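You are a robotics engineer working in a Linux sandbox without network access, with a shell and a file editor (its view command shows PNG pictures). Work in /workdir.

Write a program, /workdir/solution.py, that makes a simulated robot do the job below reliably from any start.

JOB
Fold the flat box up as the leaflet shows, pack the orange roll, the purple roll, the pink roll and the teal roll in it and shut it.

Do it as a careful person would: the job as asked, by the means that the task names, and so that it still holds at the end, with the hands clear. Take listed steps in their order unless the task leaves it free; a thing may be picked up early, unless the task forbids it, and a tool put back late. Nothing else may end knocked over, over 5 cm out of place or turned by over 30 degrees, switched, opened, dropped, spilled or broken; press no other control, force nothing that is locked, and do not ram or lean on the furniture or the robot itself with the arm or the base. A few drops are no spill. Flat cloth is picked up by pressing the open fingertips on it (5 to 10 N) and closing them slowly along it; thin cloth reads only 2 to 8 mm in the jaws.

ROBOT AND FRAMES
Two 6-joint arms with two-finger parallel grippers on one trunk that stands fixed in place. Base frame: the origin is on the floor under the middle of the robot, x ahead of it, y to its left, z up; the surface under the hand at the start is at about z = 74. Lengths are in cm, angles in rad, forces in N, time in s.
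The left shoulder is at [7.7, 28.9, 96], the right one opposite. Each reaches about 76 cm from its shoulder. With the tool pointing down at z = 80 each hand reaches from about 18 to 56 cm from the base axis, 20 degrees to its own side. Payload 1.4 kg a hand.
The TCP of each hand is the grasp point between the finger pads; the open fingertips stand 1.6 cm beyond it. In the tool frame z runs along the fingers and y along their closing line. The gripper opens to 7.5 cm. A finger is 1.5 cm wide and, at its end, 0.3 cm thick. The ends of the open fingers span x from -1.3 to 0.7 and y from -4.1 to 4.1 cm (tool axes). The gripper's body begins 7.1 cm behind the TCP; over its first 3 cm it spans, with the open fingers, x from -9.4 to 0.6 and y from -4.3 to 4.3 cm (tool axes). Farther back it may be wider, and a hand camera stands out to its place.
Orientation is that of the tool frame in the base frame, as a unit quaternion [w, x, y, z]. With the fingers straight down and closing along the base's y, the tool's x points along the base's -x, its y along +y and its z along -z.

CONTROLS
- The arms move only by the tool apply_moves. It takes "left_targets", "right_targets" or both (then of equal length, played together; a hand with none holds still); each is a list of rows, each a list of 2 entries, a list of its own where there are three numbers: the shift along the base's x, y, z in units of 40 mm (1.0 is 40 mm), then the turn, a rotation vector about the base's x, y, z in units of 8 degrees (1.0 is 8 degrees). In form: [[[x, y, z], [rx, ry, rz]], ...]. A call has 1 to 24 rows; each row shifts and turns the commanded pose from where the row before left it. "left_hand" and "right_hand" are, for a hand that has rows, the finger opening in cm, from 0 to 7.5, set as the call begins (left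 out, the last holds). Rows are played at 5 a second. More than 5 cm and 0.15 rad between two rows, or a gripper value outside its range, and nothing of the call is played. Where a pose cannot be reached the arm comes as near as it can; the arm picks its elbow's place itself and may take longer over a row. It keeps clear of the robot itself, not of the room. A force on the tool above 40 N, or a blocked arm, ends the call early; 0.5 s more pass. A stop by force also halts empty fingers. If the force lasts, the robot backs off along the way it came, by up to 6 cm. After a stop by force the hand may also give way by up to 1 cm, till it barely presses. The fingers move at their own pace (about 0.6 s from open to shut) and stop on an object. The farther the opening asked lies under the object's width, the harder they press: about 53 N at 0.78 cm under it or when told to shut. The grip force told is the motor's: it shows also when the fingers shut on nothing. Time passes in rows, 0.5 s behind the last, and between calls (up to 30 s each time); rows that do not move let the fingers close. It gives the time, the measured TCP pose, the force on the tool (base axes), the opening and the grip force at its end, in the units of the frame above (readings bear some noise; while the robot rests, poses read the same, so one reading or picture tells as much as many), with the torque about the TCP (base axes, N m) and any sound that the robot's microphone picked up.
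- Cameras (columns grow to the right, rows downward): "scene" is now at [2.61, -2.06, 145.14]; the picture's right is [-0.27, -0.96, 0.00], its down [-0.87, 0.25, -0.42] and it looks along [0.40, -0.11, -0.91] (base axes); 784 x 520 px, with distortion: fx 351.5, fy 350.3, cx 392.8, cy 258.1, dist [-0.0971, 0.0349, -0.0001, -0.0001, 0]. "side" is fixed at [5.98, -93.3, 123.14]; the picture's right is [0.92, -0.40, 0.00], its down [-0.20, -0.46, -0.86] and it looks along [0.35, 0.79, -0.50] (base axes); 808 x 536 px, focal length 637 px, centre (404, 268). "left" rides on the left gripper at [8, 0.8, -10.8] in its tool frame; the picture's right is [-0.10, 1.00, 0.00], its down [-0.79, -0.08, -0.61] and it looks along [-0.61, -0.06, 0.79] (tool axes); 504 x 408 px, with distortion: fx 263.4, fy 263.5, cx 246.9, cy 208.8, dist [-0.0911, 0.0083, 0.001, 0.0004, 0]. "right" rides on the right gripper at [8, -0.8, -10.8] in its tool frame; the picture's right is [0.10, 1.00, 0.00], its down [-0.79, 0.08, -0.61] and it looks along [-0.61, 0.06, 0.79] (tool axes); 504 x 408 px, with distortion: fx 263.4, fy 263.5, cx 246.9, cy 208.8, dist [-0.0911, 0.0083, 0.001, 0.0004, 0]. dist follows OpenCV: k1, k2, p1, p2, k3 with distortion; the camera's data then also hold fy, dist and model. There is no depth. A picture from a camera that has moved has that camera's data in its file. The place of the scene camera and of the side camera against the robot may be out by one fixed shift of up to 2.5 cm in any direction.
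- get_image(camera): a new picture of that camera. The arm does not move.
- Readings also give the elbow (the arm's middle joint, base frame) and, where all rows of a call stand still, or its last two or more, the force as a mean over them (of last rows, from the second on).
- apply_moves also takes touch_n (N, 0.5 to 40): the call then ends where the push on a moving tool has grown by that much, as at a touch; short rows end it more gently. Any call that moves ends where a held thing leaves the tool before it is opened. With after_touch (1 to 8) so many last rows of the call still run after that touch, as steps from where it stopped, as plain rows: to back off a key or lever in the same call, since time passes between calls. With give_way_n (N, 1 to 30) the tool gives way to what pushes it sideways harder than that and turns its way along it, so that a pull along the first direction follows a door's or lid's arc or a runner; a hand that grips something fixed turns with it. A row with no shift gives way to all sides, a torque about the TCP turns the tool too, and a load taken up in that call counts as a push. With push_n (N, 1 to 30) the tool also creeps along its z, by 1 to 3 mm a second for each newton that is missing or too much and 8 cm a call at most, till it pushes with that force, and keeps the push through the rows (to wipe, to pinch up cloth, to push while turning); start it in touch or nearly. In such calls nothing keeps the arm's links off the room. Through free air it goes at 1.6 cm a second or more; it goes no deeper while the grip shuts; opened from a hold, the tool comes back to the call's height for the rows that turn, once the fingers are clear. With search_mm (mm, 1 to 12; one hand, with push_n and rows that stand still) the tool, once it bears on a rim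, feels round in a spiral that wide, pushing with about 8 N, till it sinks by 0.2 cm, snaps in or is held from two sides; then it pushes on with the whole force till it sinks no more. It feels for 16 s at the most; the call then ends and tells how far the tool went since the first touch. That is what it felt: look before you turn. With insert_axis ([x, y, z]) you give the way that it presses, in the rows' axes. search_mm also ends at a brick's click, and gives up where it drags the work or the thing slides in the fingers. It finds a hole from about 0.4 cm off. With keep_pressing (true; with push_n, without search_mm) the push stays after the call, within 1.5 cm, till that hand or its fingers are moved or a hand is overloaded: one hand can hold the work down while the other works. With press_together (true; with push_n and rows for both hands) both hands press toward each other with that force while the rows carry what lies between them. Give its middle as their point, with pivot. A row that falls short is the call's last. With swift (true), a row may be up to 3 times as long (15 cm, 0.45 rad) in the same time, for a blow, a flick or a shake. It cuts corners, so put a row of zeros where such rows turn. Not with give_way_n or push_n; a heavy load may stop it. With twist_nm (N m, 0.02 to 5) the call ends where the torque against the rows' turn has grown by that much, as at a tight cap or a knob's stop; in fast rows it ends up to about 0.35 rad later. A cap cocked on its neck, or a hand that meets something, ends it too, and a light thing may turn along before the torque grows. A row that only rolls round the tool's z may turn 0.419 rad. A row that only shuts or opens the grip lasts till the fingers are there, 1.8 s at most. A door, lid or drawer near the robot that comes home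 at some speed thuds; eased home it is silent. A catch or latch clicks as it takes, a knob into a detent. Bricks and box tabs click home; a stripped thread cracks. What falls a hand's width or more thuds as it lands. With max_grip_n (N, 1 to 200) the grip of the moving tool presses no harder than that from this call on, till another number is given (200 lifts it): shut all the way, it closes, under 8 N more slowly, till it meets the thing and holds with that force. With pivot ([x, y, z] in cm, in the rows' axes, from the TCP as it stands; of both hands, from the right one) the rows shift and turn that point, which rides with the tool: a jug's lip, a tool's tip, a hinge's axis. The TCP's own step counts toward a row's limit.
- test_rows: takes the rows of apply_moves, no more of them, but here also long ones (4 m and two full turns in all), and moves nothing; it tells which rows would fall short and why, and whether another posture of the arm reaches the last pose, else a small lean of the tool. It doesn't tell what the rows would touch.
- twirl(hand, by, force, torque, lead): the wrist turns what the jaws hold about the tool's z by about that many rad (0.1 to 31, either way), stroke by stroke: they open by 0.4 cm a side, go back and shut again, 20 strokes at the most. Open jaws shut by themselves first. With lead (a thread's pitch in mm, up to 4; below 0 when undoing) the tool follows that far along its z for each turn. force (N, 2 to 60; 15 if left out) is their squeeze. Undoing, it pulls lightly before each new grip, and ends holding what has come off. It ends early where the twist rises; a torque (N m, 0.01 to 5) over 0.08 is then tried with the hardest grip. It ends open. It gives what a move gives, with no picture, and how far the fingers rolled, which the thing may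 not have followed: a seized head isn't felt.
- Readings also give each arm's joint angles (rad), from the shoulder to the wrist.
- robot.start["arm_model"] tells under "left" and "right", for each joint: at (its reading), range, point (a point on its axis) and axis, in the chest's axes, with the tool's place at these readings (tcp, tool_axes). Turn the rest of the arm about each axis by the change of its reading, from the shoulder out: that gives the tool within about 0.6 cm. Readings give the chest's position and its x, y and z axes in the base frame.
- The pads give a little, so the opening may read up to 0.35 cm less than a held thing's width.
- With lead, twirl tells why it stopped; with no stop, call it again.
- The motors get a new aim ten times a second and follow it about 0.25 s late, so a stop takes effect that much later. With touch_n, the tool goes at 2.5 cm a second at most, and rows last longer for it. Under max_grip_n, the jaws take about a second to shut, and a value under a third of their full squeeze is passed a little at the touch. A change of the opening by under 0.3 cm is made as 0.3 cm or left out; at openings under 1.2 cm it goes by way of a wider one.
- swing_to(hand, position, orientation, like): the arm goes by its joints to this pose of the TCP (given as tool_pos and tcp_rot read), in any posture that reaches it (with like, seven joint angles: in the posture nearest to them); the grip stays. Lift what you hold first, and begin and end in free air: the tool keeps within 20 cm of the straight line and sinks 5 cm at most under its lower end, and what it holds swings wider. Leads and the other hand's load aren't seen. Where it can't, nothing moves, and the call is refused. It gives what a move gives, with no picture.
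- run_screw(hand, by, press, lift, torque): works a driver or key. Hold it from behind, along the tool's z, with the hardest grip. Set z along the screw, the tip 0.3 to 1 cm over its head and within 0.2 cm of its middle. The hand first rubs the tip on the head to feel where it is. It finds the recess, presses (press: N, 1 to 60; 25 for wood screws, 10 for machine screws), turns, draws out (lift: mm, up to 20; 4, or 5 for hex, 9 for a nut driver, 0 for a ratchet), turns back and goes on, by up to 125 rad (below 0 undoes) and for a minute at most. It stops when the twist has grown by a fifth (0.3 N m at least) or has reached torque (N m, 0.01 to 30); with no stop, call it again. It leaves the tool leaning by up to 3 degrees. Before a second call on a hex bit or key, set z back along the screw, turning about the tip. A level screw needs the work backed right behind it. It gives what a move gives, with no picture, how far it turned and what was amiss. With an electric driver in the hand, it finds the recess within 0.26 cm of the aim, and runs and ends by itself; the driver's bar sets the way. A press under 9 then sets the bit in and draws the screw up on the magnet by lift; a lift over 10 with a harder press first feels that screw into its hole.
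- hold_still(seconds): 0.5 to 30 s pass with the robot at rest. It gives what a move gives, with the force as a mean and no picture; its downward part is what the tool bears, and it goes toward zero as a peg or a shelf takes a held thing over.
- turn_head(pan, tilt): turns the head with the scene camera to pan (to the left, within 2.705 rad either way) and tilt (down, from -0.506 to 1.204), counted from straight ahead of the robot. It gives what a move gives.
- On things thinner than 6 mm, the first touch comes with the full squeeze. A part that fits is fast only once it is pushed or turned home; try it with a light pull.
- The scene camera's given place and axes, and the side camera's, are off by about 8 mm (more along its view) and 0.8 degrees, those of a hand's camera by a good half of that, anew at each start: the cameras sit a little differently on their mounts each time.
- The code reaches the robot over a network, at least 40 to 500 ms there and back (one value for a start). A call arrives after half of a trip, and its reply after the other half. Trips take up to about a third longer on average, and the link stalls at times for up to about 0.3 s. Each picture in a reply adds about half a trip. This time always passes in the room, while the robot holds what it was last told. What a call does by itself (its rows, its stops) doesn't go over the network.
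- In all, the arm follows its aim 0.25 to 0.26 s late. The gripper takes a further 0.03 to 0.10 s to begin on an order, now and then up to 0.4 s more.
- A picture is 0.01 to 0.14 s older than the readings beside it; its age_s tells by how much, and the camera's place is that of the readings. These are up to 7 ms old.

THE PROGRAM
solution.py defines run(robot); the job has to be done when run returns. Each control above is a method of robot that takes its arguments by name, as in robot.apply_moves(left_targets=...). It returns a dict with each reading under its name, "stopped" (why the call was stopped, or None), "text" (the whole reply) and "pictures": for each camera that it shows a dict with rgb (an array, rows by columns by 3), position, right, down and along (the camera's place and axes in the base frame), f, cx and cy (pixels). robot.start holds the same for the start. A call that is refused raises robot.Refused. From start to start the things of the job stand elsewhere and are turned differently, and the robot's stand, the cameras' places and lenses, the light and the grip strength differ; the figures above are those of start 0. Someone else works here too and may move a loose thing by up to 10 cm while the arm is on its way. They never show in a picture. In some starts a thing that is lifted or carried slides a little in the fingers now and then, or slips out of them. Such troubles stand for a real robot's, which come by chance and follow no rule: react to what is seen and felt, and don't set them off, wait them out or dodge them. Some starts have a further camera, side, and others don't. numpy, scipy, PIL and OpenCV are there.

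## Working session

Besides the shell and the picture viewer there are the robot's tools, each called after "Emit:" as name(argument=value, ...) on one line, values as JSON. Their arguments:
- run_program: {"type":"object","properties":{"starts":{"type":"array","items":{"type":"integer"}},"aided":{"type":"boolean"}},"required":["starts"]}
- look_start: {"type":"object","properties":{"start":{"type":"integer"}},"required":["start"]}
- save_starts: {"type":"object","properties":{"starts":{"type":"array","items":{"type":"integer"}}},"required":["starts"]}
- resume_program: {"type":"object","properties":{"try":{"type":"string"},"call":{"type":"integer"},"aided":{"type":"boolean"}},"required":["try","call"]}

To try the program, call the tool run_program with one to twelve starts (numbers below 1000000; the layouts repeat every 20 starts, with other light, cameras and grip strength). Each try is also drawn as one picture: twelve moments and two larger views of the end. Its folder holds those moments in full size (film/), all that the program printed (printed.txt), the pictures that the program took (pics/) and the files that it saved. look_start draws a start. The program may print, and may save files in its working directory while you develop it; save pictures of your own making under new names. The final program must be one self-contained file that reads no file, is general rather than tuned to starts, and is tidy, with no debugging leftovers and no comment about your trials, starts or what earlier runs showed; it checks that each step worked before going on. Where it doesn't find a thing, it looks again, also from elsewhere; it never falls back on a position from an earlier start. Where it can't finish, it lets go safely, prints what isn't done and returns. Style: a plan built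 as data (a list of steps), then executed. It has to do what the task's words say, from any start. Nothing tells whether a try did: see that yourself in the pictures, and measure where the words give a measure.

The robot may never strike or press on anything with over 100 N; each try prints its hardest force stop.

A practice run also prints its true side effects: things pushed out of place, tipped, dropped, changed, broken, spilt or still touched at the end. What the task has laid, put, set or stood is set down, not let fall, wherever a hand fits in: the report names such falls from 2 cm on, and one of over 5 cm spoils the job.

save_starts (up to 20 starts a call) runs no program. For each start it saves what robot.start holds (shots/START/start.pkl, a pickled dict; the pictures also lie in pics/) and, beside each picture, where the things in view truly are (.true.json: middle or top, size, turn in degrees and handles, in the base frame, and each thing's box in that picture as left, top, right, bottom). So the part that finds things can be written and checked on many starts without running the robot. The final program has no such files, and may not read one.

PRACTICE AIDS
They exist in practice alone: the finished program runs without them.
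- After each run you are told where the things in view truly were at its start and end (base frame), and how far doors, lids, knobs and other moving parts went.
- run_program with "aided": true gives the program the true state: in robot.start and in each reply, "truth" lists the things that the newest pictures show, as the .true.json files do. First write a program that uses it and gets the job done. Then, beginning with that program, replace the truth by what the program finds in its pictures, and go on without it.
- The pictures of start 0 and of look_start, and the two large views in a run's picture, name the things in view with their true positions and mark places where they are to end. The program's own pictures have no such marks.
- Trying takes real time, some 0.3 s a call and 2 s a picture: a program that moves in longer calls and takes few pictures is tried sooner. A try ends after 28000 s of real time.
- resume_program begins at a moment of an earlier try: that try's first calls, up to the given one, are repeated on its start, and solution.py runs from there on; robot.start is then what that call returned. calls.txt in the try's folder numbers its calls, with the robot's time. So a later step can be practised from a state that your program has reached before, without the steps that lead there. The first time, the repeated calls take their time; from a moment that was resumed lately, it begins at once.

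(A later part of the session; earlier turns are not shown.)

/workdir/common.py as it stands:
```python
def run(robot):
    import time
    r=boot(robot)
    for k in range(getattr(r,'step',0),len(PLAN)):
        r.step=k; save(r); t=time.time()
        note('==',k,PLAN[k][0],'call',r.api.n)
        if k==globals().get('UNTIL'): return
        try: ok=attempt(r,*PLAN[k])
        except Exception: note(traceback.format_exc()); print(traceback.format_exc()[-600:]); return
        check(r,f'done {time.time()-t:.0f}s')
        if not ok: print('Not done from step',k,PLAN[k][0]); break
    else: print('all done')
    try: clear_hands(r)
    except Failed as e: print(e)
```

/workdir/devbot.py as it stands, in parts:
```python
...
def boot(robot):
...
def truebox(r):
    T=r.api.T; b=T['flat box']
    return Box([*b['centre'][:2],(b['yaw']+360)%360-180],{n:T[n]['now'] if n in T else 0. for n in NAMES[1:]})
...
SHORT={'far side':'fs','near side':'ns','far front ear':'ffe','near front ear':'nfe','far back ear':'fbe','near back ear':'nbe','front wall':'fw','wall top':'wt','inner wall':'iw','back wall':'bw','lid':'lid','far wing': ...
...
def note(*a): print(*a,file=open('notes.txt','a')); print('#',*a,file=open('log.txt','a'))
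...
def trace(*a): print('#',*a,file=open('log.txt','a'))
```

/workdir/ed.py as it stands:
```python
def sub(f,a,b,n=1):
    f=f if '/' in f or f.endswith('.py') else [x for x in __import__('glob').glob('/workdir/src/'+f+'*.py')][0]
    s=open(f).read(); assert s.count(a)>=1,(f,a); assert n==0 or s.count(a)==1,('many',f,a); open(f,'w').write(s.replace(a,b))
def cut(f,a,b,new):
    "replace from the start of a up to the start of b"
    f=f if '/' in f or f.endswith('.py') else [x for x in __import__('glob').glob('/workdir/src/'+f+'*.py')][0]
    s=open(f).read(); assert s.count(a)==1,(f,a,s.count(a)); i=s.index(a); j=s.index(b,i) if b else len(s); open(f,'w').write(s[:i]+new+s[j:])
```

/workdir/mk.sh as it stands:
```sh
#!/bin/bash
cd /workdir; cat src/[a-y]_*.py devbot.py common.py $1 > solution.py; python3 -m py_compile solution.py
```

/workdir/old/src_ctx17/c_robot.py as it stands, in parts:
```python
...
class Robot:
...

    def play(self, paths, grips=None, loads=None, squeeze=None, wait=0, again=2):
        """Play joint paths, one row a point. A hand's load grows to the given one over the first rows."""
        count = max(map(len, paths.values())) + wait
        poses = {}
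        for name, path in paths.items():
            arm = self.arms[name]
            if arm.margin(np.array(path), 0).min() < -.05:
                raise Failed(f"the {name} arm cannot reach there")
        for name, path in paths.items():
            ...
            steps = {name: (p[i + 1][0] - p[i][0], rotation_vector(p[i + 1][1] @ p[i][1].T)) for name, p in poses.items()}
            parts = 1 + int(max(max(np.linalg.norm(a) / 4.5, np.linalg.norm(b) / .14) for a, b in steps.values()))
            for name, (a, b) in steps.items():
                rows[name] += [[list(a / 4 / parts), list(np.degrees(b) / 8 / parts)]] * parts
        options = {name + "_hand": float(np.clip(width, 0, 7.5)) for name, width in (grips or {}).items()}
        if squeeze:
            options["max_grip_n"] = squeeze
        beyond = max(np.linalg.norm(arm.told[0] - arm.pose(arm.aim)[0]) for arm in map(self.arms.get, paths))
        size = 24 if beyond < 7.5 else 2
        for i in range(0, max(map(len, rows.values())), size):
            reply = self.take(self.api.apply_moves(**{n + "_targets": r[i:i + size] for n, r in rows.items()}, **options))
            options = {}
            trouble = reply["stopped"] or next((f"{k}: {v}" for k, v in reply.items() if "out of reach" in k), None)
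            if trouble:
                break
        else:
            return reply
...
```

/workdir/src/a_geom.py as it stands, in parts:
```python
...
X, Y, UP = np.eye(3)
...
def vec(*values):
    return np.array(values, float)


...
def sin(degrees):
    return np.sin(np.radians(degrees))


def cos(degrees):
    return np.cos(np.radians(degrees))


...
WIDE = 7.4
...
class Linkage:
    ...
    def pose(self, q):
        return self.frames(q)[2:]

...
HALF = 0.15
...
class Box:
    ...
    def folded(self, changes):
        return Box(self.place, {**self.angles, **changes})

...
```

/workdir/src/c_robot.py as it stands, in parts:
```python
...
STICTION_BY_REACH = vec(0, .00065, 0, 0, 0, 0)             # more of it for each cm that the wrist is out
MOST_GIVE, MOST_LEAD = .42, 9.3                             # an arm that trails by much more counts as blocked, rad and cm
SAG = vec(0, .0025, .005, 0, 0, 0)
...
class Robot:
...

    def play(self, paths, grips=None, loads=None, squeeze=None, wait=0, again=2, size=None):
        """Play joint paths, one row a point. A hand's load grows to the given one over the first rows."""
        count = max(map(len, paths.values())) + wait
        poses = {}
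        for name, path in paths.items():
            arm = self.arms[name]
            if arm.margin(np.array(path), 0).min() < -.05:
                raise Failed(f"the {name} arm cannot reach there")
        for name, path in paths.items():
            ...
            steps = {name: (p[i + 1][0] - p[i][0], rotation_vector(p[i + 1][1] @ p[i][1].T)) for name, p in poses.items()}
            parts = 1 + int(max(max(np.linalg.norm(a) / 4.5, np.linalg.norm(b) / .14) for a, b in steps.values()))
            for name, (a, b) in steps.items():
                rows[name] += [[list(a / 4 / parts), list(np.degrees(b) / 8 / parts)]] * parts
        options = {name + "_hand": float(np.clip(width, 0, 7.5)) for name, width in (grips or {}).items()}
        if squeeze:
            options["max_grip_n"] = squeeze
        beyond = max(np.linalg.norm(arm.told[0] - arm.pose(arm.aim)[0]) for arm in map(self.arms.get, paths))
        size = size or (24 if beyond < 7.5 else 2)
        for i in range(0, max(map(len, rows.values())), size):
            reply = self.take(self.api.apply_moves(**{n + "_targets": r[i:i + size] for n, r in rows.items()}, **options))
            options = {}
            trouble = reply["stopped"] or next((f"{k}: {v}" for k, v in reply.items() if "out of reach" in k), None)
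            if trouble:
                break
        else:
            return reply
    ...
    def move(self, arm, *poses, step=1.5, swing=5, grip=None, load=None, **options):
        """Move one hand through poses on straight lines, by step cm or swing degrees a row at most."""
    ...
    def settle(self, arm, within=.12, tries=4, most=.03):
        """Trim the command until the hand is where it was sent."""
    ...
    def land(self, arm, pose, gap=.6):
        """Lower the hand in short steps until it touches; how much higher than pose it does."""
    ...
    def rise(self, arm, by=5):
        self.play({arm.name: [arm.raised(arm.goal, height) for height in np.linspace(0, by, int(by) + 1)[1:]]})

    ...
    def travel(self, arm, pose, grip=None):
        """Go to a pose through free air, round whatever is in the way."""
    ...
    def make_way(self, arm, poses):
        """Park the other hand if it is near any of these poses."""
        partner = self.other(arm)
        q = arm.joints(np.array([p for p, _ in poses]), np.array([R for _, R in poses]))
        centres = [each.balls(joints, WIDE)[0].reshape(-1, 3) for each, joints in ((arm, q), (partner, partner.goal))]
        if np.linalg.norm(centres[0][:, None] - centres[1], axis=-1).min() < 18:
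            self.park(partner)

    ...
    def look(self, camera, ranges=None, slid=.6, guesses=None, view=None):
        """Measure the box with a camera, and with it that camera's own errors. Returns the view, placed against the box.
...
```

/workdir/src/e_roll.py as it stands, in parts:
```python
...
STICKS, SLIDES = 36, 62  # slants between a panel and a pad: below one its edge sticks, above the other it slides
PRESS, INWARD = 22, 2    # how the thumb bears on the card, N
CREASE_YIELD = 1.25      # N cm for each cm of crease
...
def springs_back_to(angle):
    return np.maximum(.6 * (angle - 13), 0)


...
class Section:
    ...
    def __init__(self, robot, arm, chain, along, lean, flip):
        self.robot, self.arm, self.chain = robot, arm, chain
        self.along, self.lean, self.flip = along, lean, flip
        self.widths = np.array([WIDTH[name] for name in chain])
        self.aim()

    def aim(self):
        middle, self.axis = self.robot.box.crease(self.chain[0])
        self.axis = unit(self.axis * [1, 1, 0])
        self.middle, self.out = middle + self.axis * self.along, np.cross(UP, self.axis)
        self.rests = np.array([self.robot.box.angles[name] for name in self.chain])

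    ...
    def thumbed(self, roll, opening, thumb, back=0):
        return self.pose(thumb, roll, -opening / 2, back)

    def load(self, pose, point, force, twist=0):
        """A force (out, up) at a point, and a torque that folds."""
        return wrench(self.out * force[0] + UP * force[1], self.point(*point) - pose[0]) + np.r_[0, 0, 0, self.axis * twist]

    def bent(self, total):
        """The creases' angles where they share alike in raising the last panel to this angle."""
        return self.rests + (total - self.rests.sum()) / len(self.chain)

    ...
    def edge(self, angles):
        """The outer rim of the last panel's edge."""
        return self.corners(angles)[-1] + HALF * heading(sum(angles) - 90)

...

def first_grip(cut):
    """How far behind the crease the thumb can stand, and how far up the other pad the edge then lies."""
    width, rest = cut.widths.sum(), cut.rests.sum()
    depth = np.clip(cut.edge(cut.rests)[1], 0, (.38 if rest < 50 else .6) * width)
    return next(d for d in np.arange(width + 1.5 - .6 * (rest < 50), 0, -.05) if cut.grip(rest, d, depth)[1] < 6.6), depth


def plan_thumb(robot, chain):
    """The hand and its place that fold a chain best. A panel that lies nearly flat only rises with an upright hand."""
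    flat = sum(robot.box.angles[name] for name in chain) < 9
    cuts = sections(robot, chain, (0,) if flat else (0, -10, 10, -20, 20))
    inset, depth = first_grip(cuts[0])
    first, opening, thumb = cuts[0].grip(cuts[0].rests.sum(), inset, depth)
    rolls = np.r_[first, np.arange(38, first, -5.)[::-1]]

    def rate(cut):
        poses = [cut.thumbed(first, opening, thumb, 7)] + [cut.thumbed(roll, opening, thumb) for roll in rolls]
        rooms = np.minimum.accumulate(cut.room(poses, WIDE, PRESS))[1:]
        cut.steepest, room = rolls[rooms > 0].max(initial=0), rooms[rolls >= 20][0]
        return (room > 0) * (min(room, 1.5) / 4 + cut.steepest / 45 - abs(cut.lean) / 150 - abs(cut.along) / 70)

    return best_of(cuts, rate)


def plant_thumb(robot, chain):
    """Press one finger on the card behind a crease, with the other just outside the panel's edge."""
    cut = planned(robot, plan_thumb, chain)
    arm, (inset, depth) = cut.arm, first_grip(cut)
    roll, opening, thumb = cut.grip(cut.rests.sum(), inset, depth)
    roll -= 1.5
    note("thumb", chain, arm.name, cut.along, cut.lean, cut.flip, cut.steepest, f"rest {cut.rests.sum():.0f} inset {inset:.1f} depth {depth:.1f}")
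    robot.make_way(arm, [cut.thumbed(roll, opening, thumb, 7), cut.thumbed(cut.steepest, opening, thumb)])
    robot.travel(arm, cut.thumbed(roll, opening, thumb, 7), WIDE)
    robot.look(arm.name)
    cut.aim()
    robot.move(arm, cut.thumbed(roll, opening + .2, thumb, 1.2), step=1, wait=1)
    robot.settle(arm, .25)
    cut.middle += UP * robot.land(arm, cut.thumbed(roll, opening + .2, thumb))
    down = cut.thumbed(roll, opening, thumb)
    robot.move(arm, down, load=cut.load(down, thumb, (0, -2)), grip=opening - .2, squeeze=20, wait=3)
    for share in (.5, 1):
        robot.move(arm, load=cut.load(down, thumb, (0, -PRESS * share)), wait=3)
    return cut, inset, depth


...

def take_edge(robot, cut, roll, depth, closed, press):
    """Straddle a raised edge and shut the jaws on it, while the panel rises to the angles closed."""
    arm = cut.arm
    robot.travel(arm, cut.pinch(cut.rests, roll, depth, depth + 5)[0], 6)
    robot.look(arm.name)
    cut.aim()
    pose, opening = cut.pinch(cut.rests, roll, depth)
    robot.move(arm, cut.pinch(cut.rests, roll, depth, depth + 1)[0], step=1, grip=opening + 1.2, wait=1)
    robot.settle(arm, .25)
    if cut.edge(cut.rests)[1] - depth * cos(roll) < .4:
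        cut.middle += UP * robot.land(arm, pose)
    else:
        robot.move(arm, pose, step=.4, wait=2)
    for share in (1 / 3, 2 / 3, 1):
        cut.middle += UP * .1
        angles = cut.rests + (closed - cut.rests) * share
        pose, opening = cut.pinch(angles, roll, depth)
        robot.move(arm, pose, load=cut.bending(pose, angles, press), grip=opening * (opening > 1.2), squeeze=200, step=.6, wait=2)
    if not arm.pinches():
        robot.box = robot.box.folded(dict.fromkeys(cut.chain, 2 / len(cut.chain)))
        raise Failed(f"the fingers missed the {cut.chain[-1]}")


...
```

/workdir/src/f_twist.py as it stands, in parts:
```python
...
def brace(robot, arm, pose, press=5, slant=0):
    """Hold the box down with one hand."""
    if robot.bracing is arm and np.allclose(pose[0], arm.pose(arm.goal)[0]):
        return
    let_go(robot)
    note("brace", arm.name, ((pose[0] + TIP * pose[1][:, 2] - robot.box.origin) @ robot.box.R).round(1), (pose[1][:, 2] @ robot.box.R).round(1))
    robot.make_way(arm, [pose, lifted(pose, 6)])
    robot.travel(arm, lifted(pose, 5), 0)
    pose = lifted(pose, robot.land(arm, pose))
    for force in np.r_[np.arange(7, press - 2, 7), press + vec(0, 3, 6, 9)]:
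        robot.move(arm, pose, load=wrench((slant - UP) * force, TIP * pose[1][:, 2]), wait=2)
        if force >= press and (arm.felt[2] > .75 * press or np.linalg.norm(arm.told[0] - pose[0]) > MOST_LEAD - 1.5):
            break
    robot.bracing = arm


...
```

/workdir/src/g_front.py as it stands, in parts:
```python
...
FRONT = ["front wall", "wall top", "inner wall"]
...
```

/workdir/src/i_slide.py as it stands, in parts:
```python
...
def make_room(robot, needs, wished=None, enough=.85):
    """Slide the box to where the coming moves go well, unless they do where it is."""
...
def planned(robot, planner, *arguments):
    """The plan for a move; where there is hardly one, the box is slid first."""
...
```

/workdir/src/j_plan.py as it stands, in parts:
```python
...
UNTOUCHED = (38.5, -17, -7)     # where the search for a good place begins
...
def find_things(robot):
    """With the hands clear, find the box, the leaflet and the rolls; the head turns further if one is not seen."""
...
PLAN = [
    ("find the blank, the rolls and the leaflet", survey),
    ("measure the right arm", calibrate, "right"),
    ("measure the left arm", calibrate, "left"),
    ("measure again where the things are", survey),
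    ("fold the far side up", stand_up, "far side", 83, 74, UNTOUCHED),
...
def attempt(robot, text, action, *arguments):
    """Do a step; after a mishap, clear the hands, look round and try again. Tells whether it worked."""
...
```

```bash
cd /workdir
cat src/g_front.py; grep -E "fold [a-z]|stuck|FAIL" runs/099_start18/notes.txt | cut -c1-60
```

```text
# ---------------------------------------------------------------- rolling the front wall over the ears

FRONT = ["front wall", "wall top", "inner wall"]
WALL_TOP = 4.22

# The outer finger holds the front wall while the inner one comes over it. Each row: the wall's angle, how far up it
# the outer fingertip is, the hand's roll, its opening, and the outward force and the torque that it exerts.
UNDER = vec(17, 3.1, -45, WIDE, 0, 0)
LIFTING = np.array([(47, 3.0, -49, WIDE, -4, 20), (66, 3.0, -54, WIDE, -5, 20), (85, 2.9, -58, WIDE, -5.5, 20),
                    (88, 2.7, -66, 6.6, -4, 14), (89, 2.7, -66, 5.8, -4, 14), (90, 2.7, -66, 5.0, -4, 14), (90, 2.7, -64, 4.3, -4, 14)])
ROLLING = np.array([(90, 2.7, -52, 3.7, -3, 12), (89, 2.7, -38, 3.5, -2, 12), (88, 2.7, -26, 3.4, -1, 12),
                    (88, 2.7, -16, 3.2, 0, 10), (88, 2.2, -5, 3.0, 0, 8)])
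CLOSING = np.array([(89, 2.1, 0, opening, -1, 8) for opening in (2.9, 2.5, 2.1, 1.7, 1.35)])
SHEARING = np.array([(90, 2.1, roll, 1 + roll / 30, -1, 8 + 5 * roll) for roll in (0, 4, 8, 12)])


CLOSED, LIFTED = vec(6, 47, 12), vec(52, 48, 0)     # the three creases as the edge is taken, and with the wall raised


def base_hold(robot, arm, poses, press, ys):
    """Where the other hand can press the base down, out of the way of these poses; None if nowhere."""
    holds = (brace_pose(robot, robot.other(arm), [(x, y) for x in (0, -3, 3)], joints_of(arm, poses), press) for y in ys)
    return next((hold for hold in holds if hold is not None), None)


def front_cuts(robot):
    return [cut for cut in sections(robot, FRONT) if cut.arm.name == "left"]


def curled(roll):
    return vec(9, roll + 71, 10)


def plan_raise(robot):
    rolls = np.arange(10, 31, 5)

    def pose(cut, angles, back=0):
        return cut.pinch(angles, angles.sum() - 90, pinch_depth(cut, -25), back)[0]

    def rate(cut):
        poses = [cut.pinch(cut.rests, -25, pinch_depth(cut, -25), back)[0] for back in (6, 0)] + [pose(cut, LIFTED)]
        rooms = np.minimum.accumulate(cut.room(poses + [pose(cut, curled(roll)) for roll in rolls], 4, 0, NAMES))[3:]
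        cut.most = rolls[rooms > 0].max(initial=0)
        return cut.most and (cut.most + 15 - abs(cut.lean) / 3 - abs(cut.along)) / 32

    rating, cut = best_of(front_cuts(robot), rate)
    poses = [pose(cut, CLOSED, 7), pose(cut, curled(cut.most)), pose(cut, LIFTED), pose(cut, LIFTED, 5)]
    hold = base_hold(robot, cut.arm, poses, 20, (0, -2, -4, -6)) if rating > 0 else None
    return rating * (hold is not None), (cut, hold)


def raise_front(robot):
    """Pinch the inner wall's lifted edge, crease the wall top by it, and then the front wall."""
    cut, hold = planned(robot, plan_raise)
    arm, deep, over = cut.arm, pinch_depth(cut, -25), curled(cut.most)
    note("raise", arm.name, cut.along, cut.lean, cut.flip, cut.most, round(deep, 1))
    brace(robot, robot.other(arm), hold, 20, .15 * robot.box.R[:, 1])
    take_edge(robot, cut, -25, deep, CLOSED, 0)

    def bend(angles, force, twist):
        goal = cut.pinch(angles, angles.sum() - 90, deep)[0]
        if arm.margin(arm.joints(*goal)) > 0:
            robot.move(arm, goal, step=.5, swing=5, load=cut.load(goal, cut.corners(angles)[1], force, twist), wait=2)

    for angles in np.linspace(CLOSED, over, 6):
        bend(angles, (-5, -1.5), 20)
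    eased = vec(12, 60, 3)
    bend(eased, (0, 3), 5)
    for angles in np.linspace(eased, LIFTED, 4)[1:]:
        bend(angles, 4.8 * heading(angles[0] + 90), 0)
    rests = np.maximum(cut.rests, springs_back_to(np.maximum(over, LIFTED)))
    bend(rests, (0, 0), 0)
    robot.move(arm, grip=4, wait=3)
    robot.move(arm, cut.pinch(rests, rests.sum() - 90, deep, 5)[0], step=1.2)
    robot.box = robot.box.folded(dict(zip(FRONT, rests)))


def on_front(cut, angle, height, roll, opening, *_, back=0):
    """The hand with its outer finger against the front wall."""
    tip = height * heading(angle) + HALF * heading(angle - 90)
    corner = (WIDTH["front wall"] + .2) * heading(angle) + HALF * heading(angle - 90)
    tip = tip + heading(roll) * max(0, (corner - tip) @ heading(roll))
    return cut.pose(tip, roll, opening / 2, back)


def plan_roll(robot):
    def poses(cut):
        return [on_front(cut, *UNDER, back=6)] + [on_front(cut, *stage) for stage in (UNDER, *LIFTING, *ROLLING, *SHEARING[::3])]

    def rate(cut):
        room = cut.room(poses(cut), 5, 8, NAMES).min()
        return (room > 0) * (min(room, 1) + 2 - abs(cut.lean) / 20 - abs(cut.along) / 5) / 1.8

    rating, cut = best_of(front_cuts(robot), rate)
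    hold = base_hold(robot, cut.arm, poses(cut)[::3] + poses(cut)[-1:], 20, (0, -2, -4, -6)) if rating > 0 else None
    return rating * (hold is not None), (cut, hold)


def roll_front(robot):
    """Raise the front wall with one finger, turn the inner wall down with the other and squeeze the tabs home."""
    cut, hold = planned(robot, plan_roll)
    arm = cut.arm
    note("roll", arm.name, cut.along, cut.lean, cut.flip)
    brace(robot, robot.other(arm), hold, 20, .15 * robot.box.R[:, 1])
    robot.travel(arm, on_front(cut, *UNDER, back=6), WIDE)
    robot.look(arm.name)
    cut.aim()
    robot.move(arm, on_front(cut, *UNDER), step=1, wait=1)
    robot.settle(arm, .25)
    robot.box = robot.box.folded({"front wall": 50, "wall top": 50, "inner wall": 40})
    inward = 0

    def go(stage, push=0, **options):
        """Go to a stage with a downward push; how far outward and upward of it the hand stays."""
        trace(stage, round(inward, 1), round(push, 1))
        goal = on_front(cut, *stage)
        load = cut.load(goal, (0, 0), (stage[4] - 1.5 * inward, -push), stage[5] + 5 * inward)
        try:
            robot.move(arm, goal, step=.5, swing=4, load=load, **{"grip": stage[3], "squeeze": 200, "wait": 1, **options})
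        except Stopped:
            pass
        error = arm.now[0] - goal[0] + TIP * (arm.now[1] - goal[1])[:, 2]
        return error @ cut.out, error[2]

    for stage in LIFTING:
        for _ in range(3):
            out = go(stage)[0]
            if stage[0] < 80 or out < .35:
                break
            inward = min(inward + min(out, 1), 2)
        if out > 1.5 and stage[0] > 80:
            raise Failed("the front wall does not rise")
    push = 0
    for stage in ROLLING:
        for _ in range(9 if stage[1] < 2.5 else 2):
            up = go(stage, push)[1]
            if up < .3:
                break
            push = min(push + min(3 * up, 2.5), 22)
    if up > .6:
        raise Failed("the inner wall does not go down")
    push, inward = push / 2 * (up > -1), 0
    for stage in CLOSING:
        for _ in range(3):
            up = go(stage, push)[1]
            push = np.clip(push + np.clip(2 * up, -2, 2), -2, 15)
            if up < .4:
                break
    for stage in SHEARING:
        go(stage, 4, grip=0, squeeze=22, wait=2 if stage[2] else 5)
    robot.move(arm, grip=3, load=arm.load * [1, 1, 1, 0, 0, 0], wait=3)
    robot.move(arm, wait=2)
    robot.rise(arm, 6)
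    let_go(robot)
    robot.box = robot.box.folded(dict.fromkeys(FRONT + ["far side", "near side", "far front ear", "near front ear"], 89))
    return arm


def on_wall_top(box, R):
    return placed(box.at((0, 8.2, WALL_TOP + .1)), R)


def plan_press(robot):
    def rate(option):
        arm, lean, R = option
        room = merit(robot, arm, [lifted(on_wall_top(robot.box, R), by) for by in (0, 5)], other=False, press=15)
        return min(room, 1) * (1.5 - abs(lean) / 40 - .3 * (arm.name == "left"))

    return best_of([(arm, lean, tool(robot.box.R[:, 0], 0, lean, flip))
                    for arm in robot.arms.values() for lean in (0, -15, 15) for flip in (1, -1)], rate)


def press_home(robot):
    """Press on the wall top with both fingertips until the inner wall's tabs are home in their slots."""
    arm, _, R = planned(robot, plan_press)
    robot.make_way(arm, [lifted(on_wall_top(robot.box, R), by) for by in (0, 5)])
    robot.travel(arm, lifted(on_wall_top(robot.box, R), 5), WIDE)
    robot.look(arm.name)
    pose = on_wall_top(robot.box, R)
    robot.move(arm, lifted(pose, 1), wait=1)
    robot.settle(arm, .2)
    pose = lifted(pose, robot.land(arm, pose))
    for force in (5, 10, 15, 20, 24, 28):
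        robot.move(arm, pose, load=wrench(-UP * force, TIP * R[:, 2]), wait=1)
    robot.move(arm, wait=4)
    robot.rise(arm)
    return arm
== 4 fold the far side up call 27
47 fold fs8/4 B39,-10,-7 d-0.7,-0.2,-1.5
67 fold fs20/19 B37,-10,-4 d-3.1,-0.2,1.6
== 5 fold the near side up call 153
173 fold ns19/22 B38,-10,-5 d0.1,-1.0,-2.2
== 6 fold the far back ear in call 238
== 7 fold the far front ear in call 266
== 8 fold the near front ear in call 301
== 9 fold the near back ear in call 328
== 10 fold the front wall up call 357
385 stuck wt0/4 B37,-11,-6 d-0.7,-0.8,-0.7
410 fold wt3/4 iw-1/4 B37,-12,-6 d-0.5,-1.5,-1.1
435 fold wt7/7 iw0/7 B37,-14,-6 d-0.4,-2.3,-1.3
457 fold wt11/8 B37,-16,-5 d-0.6,-2.6,-1.1
== 12 fold the far wing in call 564
586 fold fwg10/4 B37,-15,-8 d-1.1,0.1,-2.1
612 fold fwg24/19 B36,-15,-12 d-1.7,0.2,-5.5
== 13 fold the near wing in call 663
717 fold nwg19/16 B39,-12,-1 d-0.4,0.0,1.0
== 14 fold the flap in and the back wall up call 791
813 fold flap24/22 B37,-10,1 d-0.8,1.4,-0.8
FAILED the box is not seen where it should be
FAILED the box is not seen where it should be
```

```bash
cd /workdir; python3 - <<'E'
from ed import *
sub('c_robot','squeeze=None, wait=0, again=2, size=None):','squeeze=None, wait=0, again=2):')
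sub('c_robot','size = size or (24 if beyond < 7.5 else 2)','size = 24 if beyond < 7.5 else 2')
sub('c_robot','MOST_GIVE, MOST_LEAD = .42, 9.3 ','MOST_GIVE, MOST_LEAD = .42, 12  ')
sub('f_twist','> MOST_LEAD - 1.5)','> 7.8)')
sub('e_roll','PRESS, INWARD = 22, 2 ','PRESS, INWARD = 22, 4 ')
sub('e_roll','''        self.along, self.lean, self.flip = along, lean, flip
''','''        self.along, self.lean, self.flip, self.tilt = along, lean, flip, 0
''')
sub('e_roll','''        return self.pose(thumb, roll, -opening / 2, back)
''','''        return self.pose(thumb, roll + self.tilt, -opening / 2, back)

    def bear(self, roll, opening, thumb, force, twist=0, **options):
        """Roll the hand about the thumb, which exerts a force on the card."""
        goal = self.thumbed(roll, opening, thumb)
        self.robot.move(self.arm, goal, load=self.load(goal, thumb, force, twist), **options)
''')
cut('e_roll','def first_grip(cut):','def plan_thumb','''def first_grip(cut):
    """How far behind the crease the thumb can stand, and how far up the other pad the edge then lies."""
    width, rest = cut.widths.sum(), cut.rests.sum()
    share, opening = (.38, WIDE - .5) if rest < 50 else (.6, 6.6)
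    depth = np.clip(cut.edge(cut.rests)[1], 0, share * width)
    return next(d for d in np.arange(width + 1.5, 0, -.05) if cut.grip(rest, d, depth)[1] < opening), depth


''')
cut('e_roll','def plant_thumb(robot, chain):','def take_edge','''def plant_thumb(robot, chain, tilt):
    """Press one finger on the card behind a crease, with the other just outside the panel's edge."""
    cut = planned(robot, plan_thumb, chain)
    arm, (inset, depth), cut.tilt = cut.arm, first_grip(cut), tilt
    roll, opening, thumb = cut.grip(cut.rests.sum(), inset, depth)
    note("thumb", chain, arm.name, cut.along, cut.lean, cut.flip, cut.steepest, f"rest {cut.rests.sum():.0f} inset {inset:.1f} depth {depth:.1f}")
    robot.make_way(arm, [cut.thumbed(roll, WIDE, thumb, 7), cut.thumbed(cut.steepest, opening, thumb)])
    robot.travel(arm, cut.thumbed(roll, WIDE, thumb, 7), WIDE)
    robot.look(arm.name)
    cut.aim()
    robot.move(arm, cut.thumbed(roll, WIDE, thumb, 1.2), step=1, wait=1)
    robot.settle(arm, .25)
    cut.middle += UP * robot.land(arm, cut.thumbed(roll, WIDE, thumb))
    for share in (.5, 1):
        cut.bear(roll, WIDE, thumb, (0, -PRESS * share), wait=3)
    while arm.felt[3:] @ cut.axis > 0 and cut.tilt < 4:     # the load is still on the other finger
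        cut.tilt += 1
        cut.middle -= UP * WIDE * sin(1)
        cut.bear(roll, WIDE, thumb, (0, -PRESS), wait=1)
    return cut, inset, depth


def lift_thumb(robot, cut, inset, roll, reached):
    thumb, opening = vec(-inset, 2 * HALF), WIDE if reached > 70 else cut.arm.opening + .6
    for press in (.5 * PRESS, 1):
        cut.bear(min(roll, 25), opening, thumb, (0, -press), swing=7, grip=opening, squeeze=20, wait=2)
    robot.rise(cut.arm)
    robot.box = robot.box.folded(dict(zip(cut.chain, np.maximum(cut.rests, springs_back_to(cut.bent(reached))))))


def fold(robot, chain, squeeze, most):
    """With the thumb planted, the other finger carries a panel's edge up by friction; the angle that it got to."""
    cut, inset, depth = plant_thumb(robot, chain, -3)
    arm, reached, squash = cut.arm, cut.rests.sum(), .015 * squeeze
    roll, opening, thumb = cut.grip(reached, inset, depth)
    cut.bear(roll, opening, thumb, (-INWARD, -PRESS), grip=opening - (1.6 if squeeze > 8 else 3.2), squeeze=squeeze, wait=5)
    if depth < .1:
        cut.bear(roll - 1.5, opening, thumb, (-INWARD, -PRESS), wait=1)
    cut.tilt -= .5
    T0(cut, roll, squeeze)
    inset += np.clip(arm.opening + squash - opening, -.8, .3)
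    for total in np.linspace(reached, most, 1 + int(np.ceil((most - reached) / 9)))[1:]:
        grip = inset > .2 and cut.grip(total, inset, depth, cut.steepest)
        if not grip:
            break
        roll, opening, thumb = grip
        try:
            cut.bear(roll, opening, thumb, (-INWARD, -PRESS), 25, swing=3.5)
        except Stopped:
            break
        slipped = max(opening - squash - arm.opening, 0) / cos(roll)
        T1(cut, roll, total, slipped)
        if arm.squeeze < 1.2 or slipped > 1:
            break
        inset, reached = inset - slipped, total - 14 * slipped * sin(roll)
        cut.middle -= cut.out * slipped
    lift_thumb(robot, cut, inset, roll, reached)
    T2(cut, reached)
    return reached


def flatten(robot, chain, most):
    """Push a steep panel over to the angle most: with the thumb planted, the other fingertip pushes its face."""
    cut, inset, depth = plant_thumb(robot, chain, -1.5)
    arm, reached, roll, cut.tilt = cut.arm, cut.rests.sum(), 0, 0
    for total in np.linspace(reached, most, 8)[1:]:
        grip = cut.grip(total, inset, depth, cut.steepest)
        if not grip:
            break
        roll, opening, thumb = grip
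        try:
            cut.bear(roll, opening, thumb, (-2, -PRESS), 10, swing=4.5, grip=opening - .25, squeeze=20, wait=1)
        except Stopped:
            break
        trace(f"total {total:.0f} roll {roll:.0f} opening {opening:.2f} wider {arm.opening + .25 - opening:.2f} inset {inset:.2f}")
        reached = total
    lift_thumb(robot, cut, inset, roll, reached)
    return arm


''')
E
cat >> devbot.py <<'E'
TT={}
def T1(cut,roll,total=None,slipped=0):
    r,arm=cut.robot,cut.arm
    if 'flat box' not in r.api.T: TT['o'].append(f'| {roll:.0f}:{total} o{arm.opening:.2f} g{arm.squeeze:.0f} F{arm.felt[2]:.0f}'); return
    t=truebox(r); d=(t.place-TT.setdefault('b',t.place))[:2]
    TT['o'].append(f'| {roll:.0f}:{"+".join("%.0f"%t.angles[n] for n in cut.chain)} o{arm.opening:.1f} g{arm.squeeze:.0f} F{arm.felt[:3]@cut.out:.0f},{arm.felt[2]:.0f}'+(f' c{arm.felt[3:]@cut.axis/max(arm.felt[2],5):.0f}' if total is None else '')+(f' b{d@cut.out[:2]:.1f}' if np.abs(d).max()>.15 else ''))
def T0(cut,roll,S): TT.clear(); TT['o']=[f'S{S} t{cut.tilt:.0f}']; T1(cut,roll)
def T2(cut,reached): note('FOLD',SHORT[cut.chain[-1]],f'{cut.rests.sum():.0f}>{reached:.0f}','rest',*("%.0f"%truebox(cut.robot).angles[n] for n in cut.chain if 'flat box' in cut.robot.api.T),*TT['o'])
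E
cat > e45.py <<'E'
RESUME=""
def run(robot):
    r=boot(robot)
    for k in range(3): attempt(r,*PLAN[k])
    k=int(abs(truebox(r).place[0]*10))
    for i,chain in enumerate([['far side'],['near side'],FRONT[1:],['far wing'],['near wing'],['flap']]):
        try:
            make_room(r,[({},plan_thumb,chain)],UNTOUCHED); two=len(chain)>1
            for _ in range(2):
                fold(r,chain,12 if two else 20,36 if two else 26)
                t=truebox(r); rest=sum(t.angles[n] for n in chain)
                if rest>1.5: break
            r.box=r.box.folded({chain[0]:max(3,r.box.angles[chain[0]])})
            fold(r,chain,(3,5)[(i+k)%2],66 if two else 48)
            t=truebox(r); r.box=r.box.folded({n:t.angles[n] for n in chain})
        except Failed as e: note('FAILED',e); find_things(r)
E
./mk.sh e45.py
```

```text
(no output)
```

Emit:
run_program(starts=[4,9,18,17], aided=true)

```text
start 4: the program ran to its end; ended at 612 s after 365 calls; force stops 0; side effects: none; picture: runs/102_start4/film.png
truly, at the start (base frame, cm): flat box middle [32.6, -15.0, 74.1], turned -157.0 degrees; orange roll middle [31.0, 20.2, 75.5], turned -141.0 degrees; flat box inside top [32.6, -15.2, 74.3], turned -157.0 degrees; purple roll middle [30.8, 11.6, 75.5], turned -106.0 degrees; pink roll middle [39.6, 20.1, 75.5], turned -71.0 degrees; teal roll middle [39.4, 11.5, 75.5], turned -36.0 degrees; label roll tray middle [35.2, 15.8, 74.6], turned -91.0 degrees; flat box inner wall middle [26.6, -1.1, 74.1], turned to 0.0 degrees (shut 90.0, open 0.0); flat box front wall middle [28.4, -5.3, 74.1], turned to -0.0 degrees (shut 90.0, open 0.0); flat box wall top middle [27.5, -3.1, 74.1], turned to 0.0 degrees (shut 90.0, open 0.0); flat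 box right front ear middle [19.1, -9.1, 74.1], turned to 0.0 degrees (shut 90.0, open 0.0); flat box left front ear middle [37.7, -1.2, 74.1], turned to 0.0 degrees (shut 90.0, open 0.0); flat box right side middle [23.3, -19.0, 74.1], turned to 0.0 degrees (shut 90.0, open 0.0); flat box left side middle [41.9, -11.1, 74.1], turned to 0.0 degrees (shut 90.0, open 0.0); flat box back wall middle [36.7, -24.8, 74.1], turned to -0.0 degrees (shut 90.0, open 0.0); flat box right back ear middle [27.4, -28.7, 74.1], turned to 0.0 degrees (shut 90.0, open 0.0)
truly, at the end (base frame, cm): flat box middle [37.7, -17.2, 74.2], turned 179.0 degrees; orange roll middle [31.0, 20.2, 75.5], turned -141.0 degrees; flat box inside top [37.7, -17.3, 74.3], turned 179.0 degrees; purple roll middle [30.8, 11.6, 75.5], turned -106.0 degrees; pink roll middle [39.6, 20.1, 75.5], turned -71.0 degrees; teal roll middle [39.4, 11.5, 75.5], turned -36.0 degrees; flat box lid flap middle [36.9, -47.5, 74.3], turned to 5.0 degrees (shut 90.0, open 0.0); flat box lid middle [37.1, -37.9, 74.1], turned to 0.0 degrees (shut 90.0, open 0.0); flat box right lid wing middle [28.0, -37.9, 74.2], turned to 0.5 degrees (shut 90.0, open 0.0); flat box left lid wing middle [46.3, -38.4, 74.2], turned to 0.8 degrees (shut 90.0, open 0.0); flat box back wall middle [37.4, -27.8, 74.2], turned to -0.0 degrees (shut 90.0, open 0.0); flat box right back ear middle [27.4, -27.5, 74.7], turned to 0.0 degrees (shut 90.0, open 0.0); flat box left back ear middle [47.5, -28.0, 74.4], turned to 0.0 degrees (shut 90.0, open 0.0); flat box right side middle [27.6, -16.9, 74.7], turned to 15.5 degrees (shut 90.0, open 0.0); flat box left side middle [47.8, -17.4, 74.4], turned to 8.1 degrees (shut 90.0, open 0.0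); label roll tray middle [35.2, 15.8, 74.6], turned -91.0 degrees
truly, parts that move: flat box inner wall turns from 90 (shut) to 0 (open) degrees: 0 at the start, -0.3 to 10.9 on the way, -0.2 at the end; flat box front wall turns from 90 (shut) to 0 (open) degrees: -0 at the start, -0 to 0.1 on the way, 0 at the end; flat box wall top turns from 90 (shut) to 0 (open) degrees: 0 at the start, -0.1 to 12.3 on the way, 0.2 at the end; flat box right front ear turns from 90 (shut) to 0 (open) degrees: 0 at the start, 0 to 0 on the way, 0 at the end; flat box left front ear turns from 90 (shut) to 0 (open) degrees: 0 at the start, 0 to 0 on the way, 0 at the end; flat box right side turns from 90 (shut) to 0 (open) degrees: 0 at the start, 0 to 40.1 on the way, 15.5 at the end; flat box left side turns from 90 (shut) to 0 (open) degrees: 0 at the start, 0 to 25.9 on the way, 8.1 at the end; flat box back wall turns from 90 (shut) to 0 (open) degrees: -0 at the start, -0.1 to -0 on the way, -0 at the end

start 9: the program ran to its end; ended at 438 s after 264 calls; force stops 1, the hardest at 40 N; side effects: none; picture: runs/102_start9/film.png
truly, at the start (base frame, cm): flat box middle [43.9, -13.4, 74.1], turned -170.0 degrees; orange roll middle [41.6, 24.7, 75.5], turned -147.0 degrees; flat box inside top [43.9, -13.5, 74.3], turned -170.0 degrees; purple roll middle [40.5, 16.2, 75.5], turned -112.0 degrees; pink roll middle [50.1, 23.7, 75.5], turned -77.0 degrees; teal roll middle [49.1, 15.1, 75.5], turned -42.0 degrees; flat box right front ear middle [32.1, -4.5, 74.1], turned to 0.0 degrees (shut 90.0, open 0.0); flat box right side middle [33.9, -15.1, 74.1], turned to 0.0 degrees (shut 90.0, open 0.0); flat box front wall middle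 [42.1, -2.9, 74.1], turned to -0.0 degrees (shut 90.0, open 0.0); flat box wall top middle [41.7, -0.6, 74.1], turned to 0.0 degrees (shut 90.0, open 0.0); flat box inner wall middle [41.3, 1.6, 74.1], turned to 0.0 degrees (shut 90.0, open 0.0); label roll tray middle [45.3, 19.9, 74.6], turned -97.0 degrees; flat box right back ear middle [35.7, -25.5, 74.1], turned to 0.0 degrees (shut 90.0, open 0.0); flat box left front ear middle [52.0, -1.1, 74.1], turned to 0.0 degrees (shut 90.0, open 0.0); flat box back wall middle [45.7, -23.8, 74.1], turned to -0.0 degrees (shut 90.0, open 0.0); flat box left side middle [53.9, -11.7, 74.1], turned to 0.0 degrees (shut 90.0, open 0.0)
truly, at the end (base frame, cm): flat box middle [43.5, -14.4, 74.2], turned -171.0 degrees; orange roll middle [41.6, 24.7, 75.5], turned -147.0 degrees; flat box inside top [43.5, -14.6, 74.3], turned -171.0 degrees; purple roll middle [40.5, 16.2, 75.5], turned -112.0 degrees; pink roll middle [50.1, 23.7, 75.5], turned -77.0 degrees; teal roll middle [49.1, 15.1, 75.5], turned -42.0 degrees; flat box lid flap middle [48.2, -44.4, 74.3], turned to 5.8 degrees (shut 90.0, open 0.0); flat box lid middle [46.7, -34.9, 74.1], turned to 0.0 degrees (shut 90.0, open 0.0); flat box left lid wing middle [55.8, -33.7, 74.3], turned to 4.9 degrees (shut 90.0, open 0.0); flat box right lid wing middle [37.7, -36.6, 74.2], turned to 3.2 degrees (shut 90.0, open 0.0); flat box back wall middle [45.2, -24.9, 74.2], turned to -0.0 degrees (shut 90.0, open 0.0); flat box right back ear middle [35.2, -26.4, 74.4], turned to 0.0 degrees (shut 90.0, open 0.0); flat box left back ear middle [55.1, -23.2, 74.2], turned to 0.0 degrees (shut 90.0, open 0.0); flat box right side middle [33.5, -16.0, 74.4], turned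 to 7.2 degrees (shut 90.0, open 0.0); flat box left side middle [53.5, -12.8, 74.2], turned to 0.1 degrees (shut 90.0, open 0.0); door lever middle [13.9, 67.2, 102.1], turned to -0.0 degrees (shut 0.0, open 40.0)
truly, parts that move: flat box right front ear turns from 90 (shut) to 0 (open) degrees: 0 at the start, 0 to 0 on the way, 0 at the end; flat box right side turns from 90 (shut) to 0 (open) degrees: 0 at the start, 0 to 25.1 on the way, 7.2 at the end; flat box front wall turns from 90 (shut) to 0 (open) degrees: -0 at the start, -0 to -0 on the way, 0 at the end; flat box wall top turns from 90 (shut) to 0 (open) degrees: 0 at the start, 0 to 16.9 on the way, 2.2 at the end; flat box inner wall turns from 90 (shut) to 0 (open) degrees: 0 at the start, -1.3 to 14.8 on the way, -0.7 at the end; flat box right back ear turns from 90 (shut) to 0 (open) degrees: 0 at the start, 0 to 0 on the way, 0 at the end; flat box left front ear turns from 90 (shut) to 0 (open) degrees: 0 at the start, 0 to 0.2 on the way, 0.2 at the end; flat box back wall turns from 90 (shut) to 0 (open) degrees: -0 at the start, -0.1 to -0 on the way, -0 at the end

start 18: the program ran to its end; ended at 523 s after 352 calls; force stops 0; side effects: none; picture: runs/102_start18/film.png
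truly, at the start (base frame, cm): flat box middle [39.5, -10.4, 74.1], turned 173.0 degrees; orange roll middle [35.6, 22.7, 75.5], turned -141.0 degrees; flat box inside top [39.4, -10.5, 74.3], turned 173.0 degrees; purple roll middle [35.4, 14.1, 75.5], turned -106.0 degrees; pink roll middle [44.2, 22.6, 75.5], turned -71.0 degrees; teal roll middle [44.0, 14.0, 75.5], turned -36.0 degrees; flat box right side middle [29.4, -9.2, 74.1], turned to 0.0 degrees (shut 90.0, open 0.0); flat box right front ear middle [30.7, 1.5, 74.1], turned to 0.0 degrees (shut 90.0, open 0.0); label roll tray middle [39.8, 18.4, 74.6], turned -91.0 degrees; flat box right back ear middle [28.2, -19.7, 74.1], turned to 0.0 degrees (shut 90.0, open 0.0); flat box front wall middle [40.7, 0.2, 74.1], turned to -0.0 degrees (shut 90.0, open 0.0); flat box wall top middle [40.9, 2.5, 74.1], turned to 0.0 degrees (shut 90.0, open 0.0); flat box back wall middle [38.2, -20.9, 74.1], turned to -0.0 degrees (shut 90.0, open 0.0); flat box inner wall middle [41.2, 4.7, 74.1], turned to 0.0 degrees (shut 90.0, open 0.0); flat box right lid wing middle [27.9, -30.2, 74.1], turned to 0.0 degrees (shut 90.0, open 0.0); flat box left side middle [49.5, -11.5, 74.1], turned to 0.0 degrees (shut 90.0, open 0.0)
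truly, at the end (base frame, cm): flat box middle [37.6, -17.6, 74.2], turned 176.0 degrees; orange roll middle [35.6, 22.7, 75.5], turned -141.0 degrees; flat box inside top [37.6, -17.8, 74.3], turned 176.0 degrees; purple roll middle [35.4, 14.1, 75.5], turned -106.0 degrees; pink roll middle [44.2, 22.6, 75.5], turned -71.0 degrees; teal roll middle [44.0, 14.0, 75.5], turned -36.0 degrees; flat box lid flap middle [35.5, -47.9, 74.5], turned to 14.1 degrees (shut 90.0, open 0.0); flat box lid middle [36.2, -38.3, 74.1], turned to 0.0 degrees (shut 90.0, open 0.0); flat box right lid wing middle [27.1, -38.0, 74.5], turned to 14.0 degrees (shut 90.0, open 0.0); flat box left lid wing middle [45.3, -39.2, 74.4], turned to 9.3 degrees (shut 90.0, open 0.0); flat box back wall middle [36.9, -28.2, 74.2], turned to -0.0 degrees (shut 90.0, open 0.0); flat box right back ear middle [26.9, -27.5, 74.6], turned to 0.1 degrees (shut 90.0, open 0.0); flat box left back ear middle [46.9, -28.8, 74.6], turned to 0.0 degrees (shut 90.0, open 0.0); flat box right side middle [27.5, -17.0, 74.6], turned to 14.5 degrees (shut 90.0, open 0.0); flat box left side middle [47.6, -18.3, 74.6], turned to 13.9 degrees (shut 90.0, open 0.0); label roll tray middle [39.8, 18.4, 74.6], turned -91.0 degrees
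truly, parts that move: flat box right side turns from 90 (shut) to 0 (open) degrees: 0 at the start, 0 to 37.6 on the way, 14.5 at the end; flat box right front ear turns from 90 (shut) to 0 (open) degrees: 0 at the start, 0 to 0.1 on the way, 0.1 at the end; flat box right back ear turns from 90 (shut) to 0 (open) degrees: 0 at the start, 0 to 0.1 on the way, 0.1 at the end; flat box front wall turns from 90 (shut) to 0 (open) degrees: -0 at the start, -0 to 0.3 on the way, 0 at the end; flat box wall top turns from 90 (shut) to 0 (open) degrees: 0 at the start, 0 to 32.8 on the way, 11.7 at the end; flat box back wall turns from 90 (shut) to 0 (open) degrees: -0 at the start, -0.1 to 0.1 on the way, -0 at the end; flat box inner wall turns from 90 (shut) to 0 (open) degrees: 0 at the start, -0.7 to 16.7 on the way, 2.6 at the end; flat box right lid wing turns from 90 (shut) to 0 (open) degrees: 0 at the start, 0 to 39.1 on the way, 14 at the end

start 17: the program ran to its end; ended at 546 s after 355 calls; force stops 0; side effects: none; picture: runs/102_start17/film.png
truly, at the start (base frame, cm): flat box middle [43.0, -21.0, 74.1], turned -173.0 degrees; orange roll middle [40.7, 11.8, 75.5], turned -140.0 degrees; flat box inside top [43.0, -21.2, 74.3], turned -173.0 degrees; purple roll middle [40.7, 3.2, 75.5], turned -105.0 degrees; pink roll middle [49.3, 11.8, 75.5], turned -70.0 degrees; teal roll middle [49.3, 3.2, 75.5], turned -35.0 degrees; door lever middle [13.9, 57.2, 102.1], turned to -0.0 degrees (shut 0.0, open 40.0); flat box right side middle [32.9, -22.3, 74.1], turned to 0.0 degrees (shut 90.0, open 0.0); flat box right front ear middle [31.6, -11.6, 74.1], turned to 0.0 degrees (shut 90.0, open 0.0); flat box front wall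 middle [41.7, -10.5, 74.1], turned to -0.0 degrees (shut 90.0, open 0.0); flat box right back ear middle [34.3, -32.7, 74.1], turned to 0.0 degrees (shut 90.0, open 0.0); flat box wall top middle [41.4, -8.2, 74.1], turned to 0.0 degrees (shut 90.0, open 0.0); flat box inner wall middle [41.1, -6.0, 74.1], turned to 0.0 degrees (shut 90.0, open 0.0); flat box back wall middle [44.3, -31.6, 74.1], turned to -0.0 degrees (shut 90.0, open 0.0); flat box left side middle [53.0, -19.8, 74.1], turned to 0.0 degrees (shut 90.0, open 0.0); flat box left front ear middle [51.7, -9.1, 74.1], turned to 0.0 degrees (shut 90.0, open 0.0)
truly, at the end (base frame, cm): flat box middle [42.2, -21.1, 74.2], turned -172.0 degrees; orange roll middle [40.7, 11.8, 75.5], turned -140.0 degrees; flat box inside top [42.2, -21.3, 74.3], turned -172.0 degrees; purple roll middle [40.7, 3.2, 75.5], turned -105.0 degrees; pink roll middle [49.3, 11.8, 75.5], turned -70.0 degrees; teal roll middle [49.3, 3.2, 75.5], turned -35.0 degrees; flat box lid flap middle [46.2, -51.2, 74.5], turned to 11.9 degrees (shut 90.0, open 0.0); flat box lid middle [44.9, -41.6, 74.1], turned to 0.0 degrees (shut 90.0, open 0.0); flat box right lid wing middle [35.8, -43.1, 74.2], turned to 1.1 degrees (shut 90.0, open 0.0); flat box left lid wing middle [54.0, -40.7, 74.2], turned to 1.7 degrees (shut 90.0, open 0.0); flat box back wall middle [43.6, -31.6, 74.2], turned to -0.0 degrees (shut 90.0, open 0.0); flat box right back ear middle [33.6, -32.9, 74.7], turned to 0.1 degrees (shut 90.0, open 0.0); flat box left back ear middle [53.5, -30.2, 74.4], turned to 0.0 degrees (shut 90.0, open 0.0); door lever middle [13.9, 57.2, 102.1], turned to -0.0 degrees (shut 0.0, open 40.0); flat box right side middle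 [32.2, -22.4, 74.7], turned to 15.7 degrees (shut 90.0, open 0.0); flat box left side middle [52.2, -19.8, 74.4], turned to 7.7 degrees (shut 90.0, open 0.0)
truly, parts that move: door lever turns from 0 (shut) to 40 (open) degrees: -0 at the start, -0 to -0 on the way, -0 at the end; flat box right side turns from 90 (shut) to 0 (open) degrees: 0 at the start, 0 to 39.3 on the way, 15.7 at the end; flat box right front ear turns from 90 (shut) to 0 (open) degrees: 0 at the start, 0 to 0 on the way, 0 at the end; flat box front wall turns from 90 (shut) to 0 (open) degrees: -0 at the start, -0.1 to 0.1 on the way, 0 at the end; flat box right back ear turns from 90 (shut) to 0 (open) degrees: 0 at the start, 0 to 0.1 on the way, 0.1 at the end; flat box wall top turns from 90 (shut) to 0 (open) degrees: 0 at the start, 0 to 14.6 on the way, 0.5 at the end; flat box inner wall turns from 90 (shut) to 0 (open) degrees: 0 at the start, -0.3 to 14 on the way, -0.1 at the end; flat box back wall turns from 90 (shut) to 0 (open) degrees: -0 at the start, -0.1 to 0.1 on the way, -0 at the end
```

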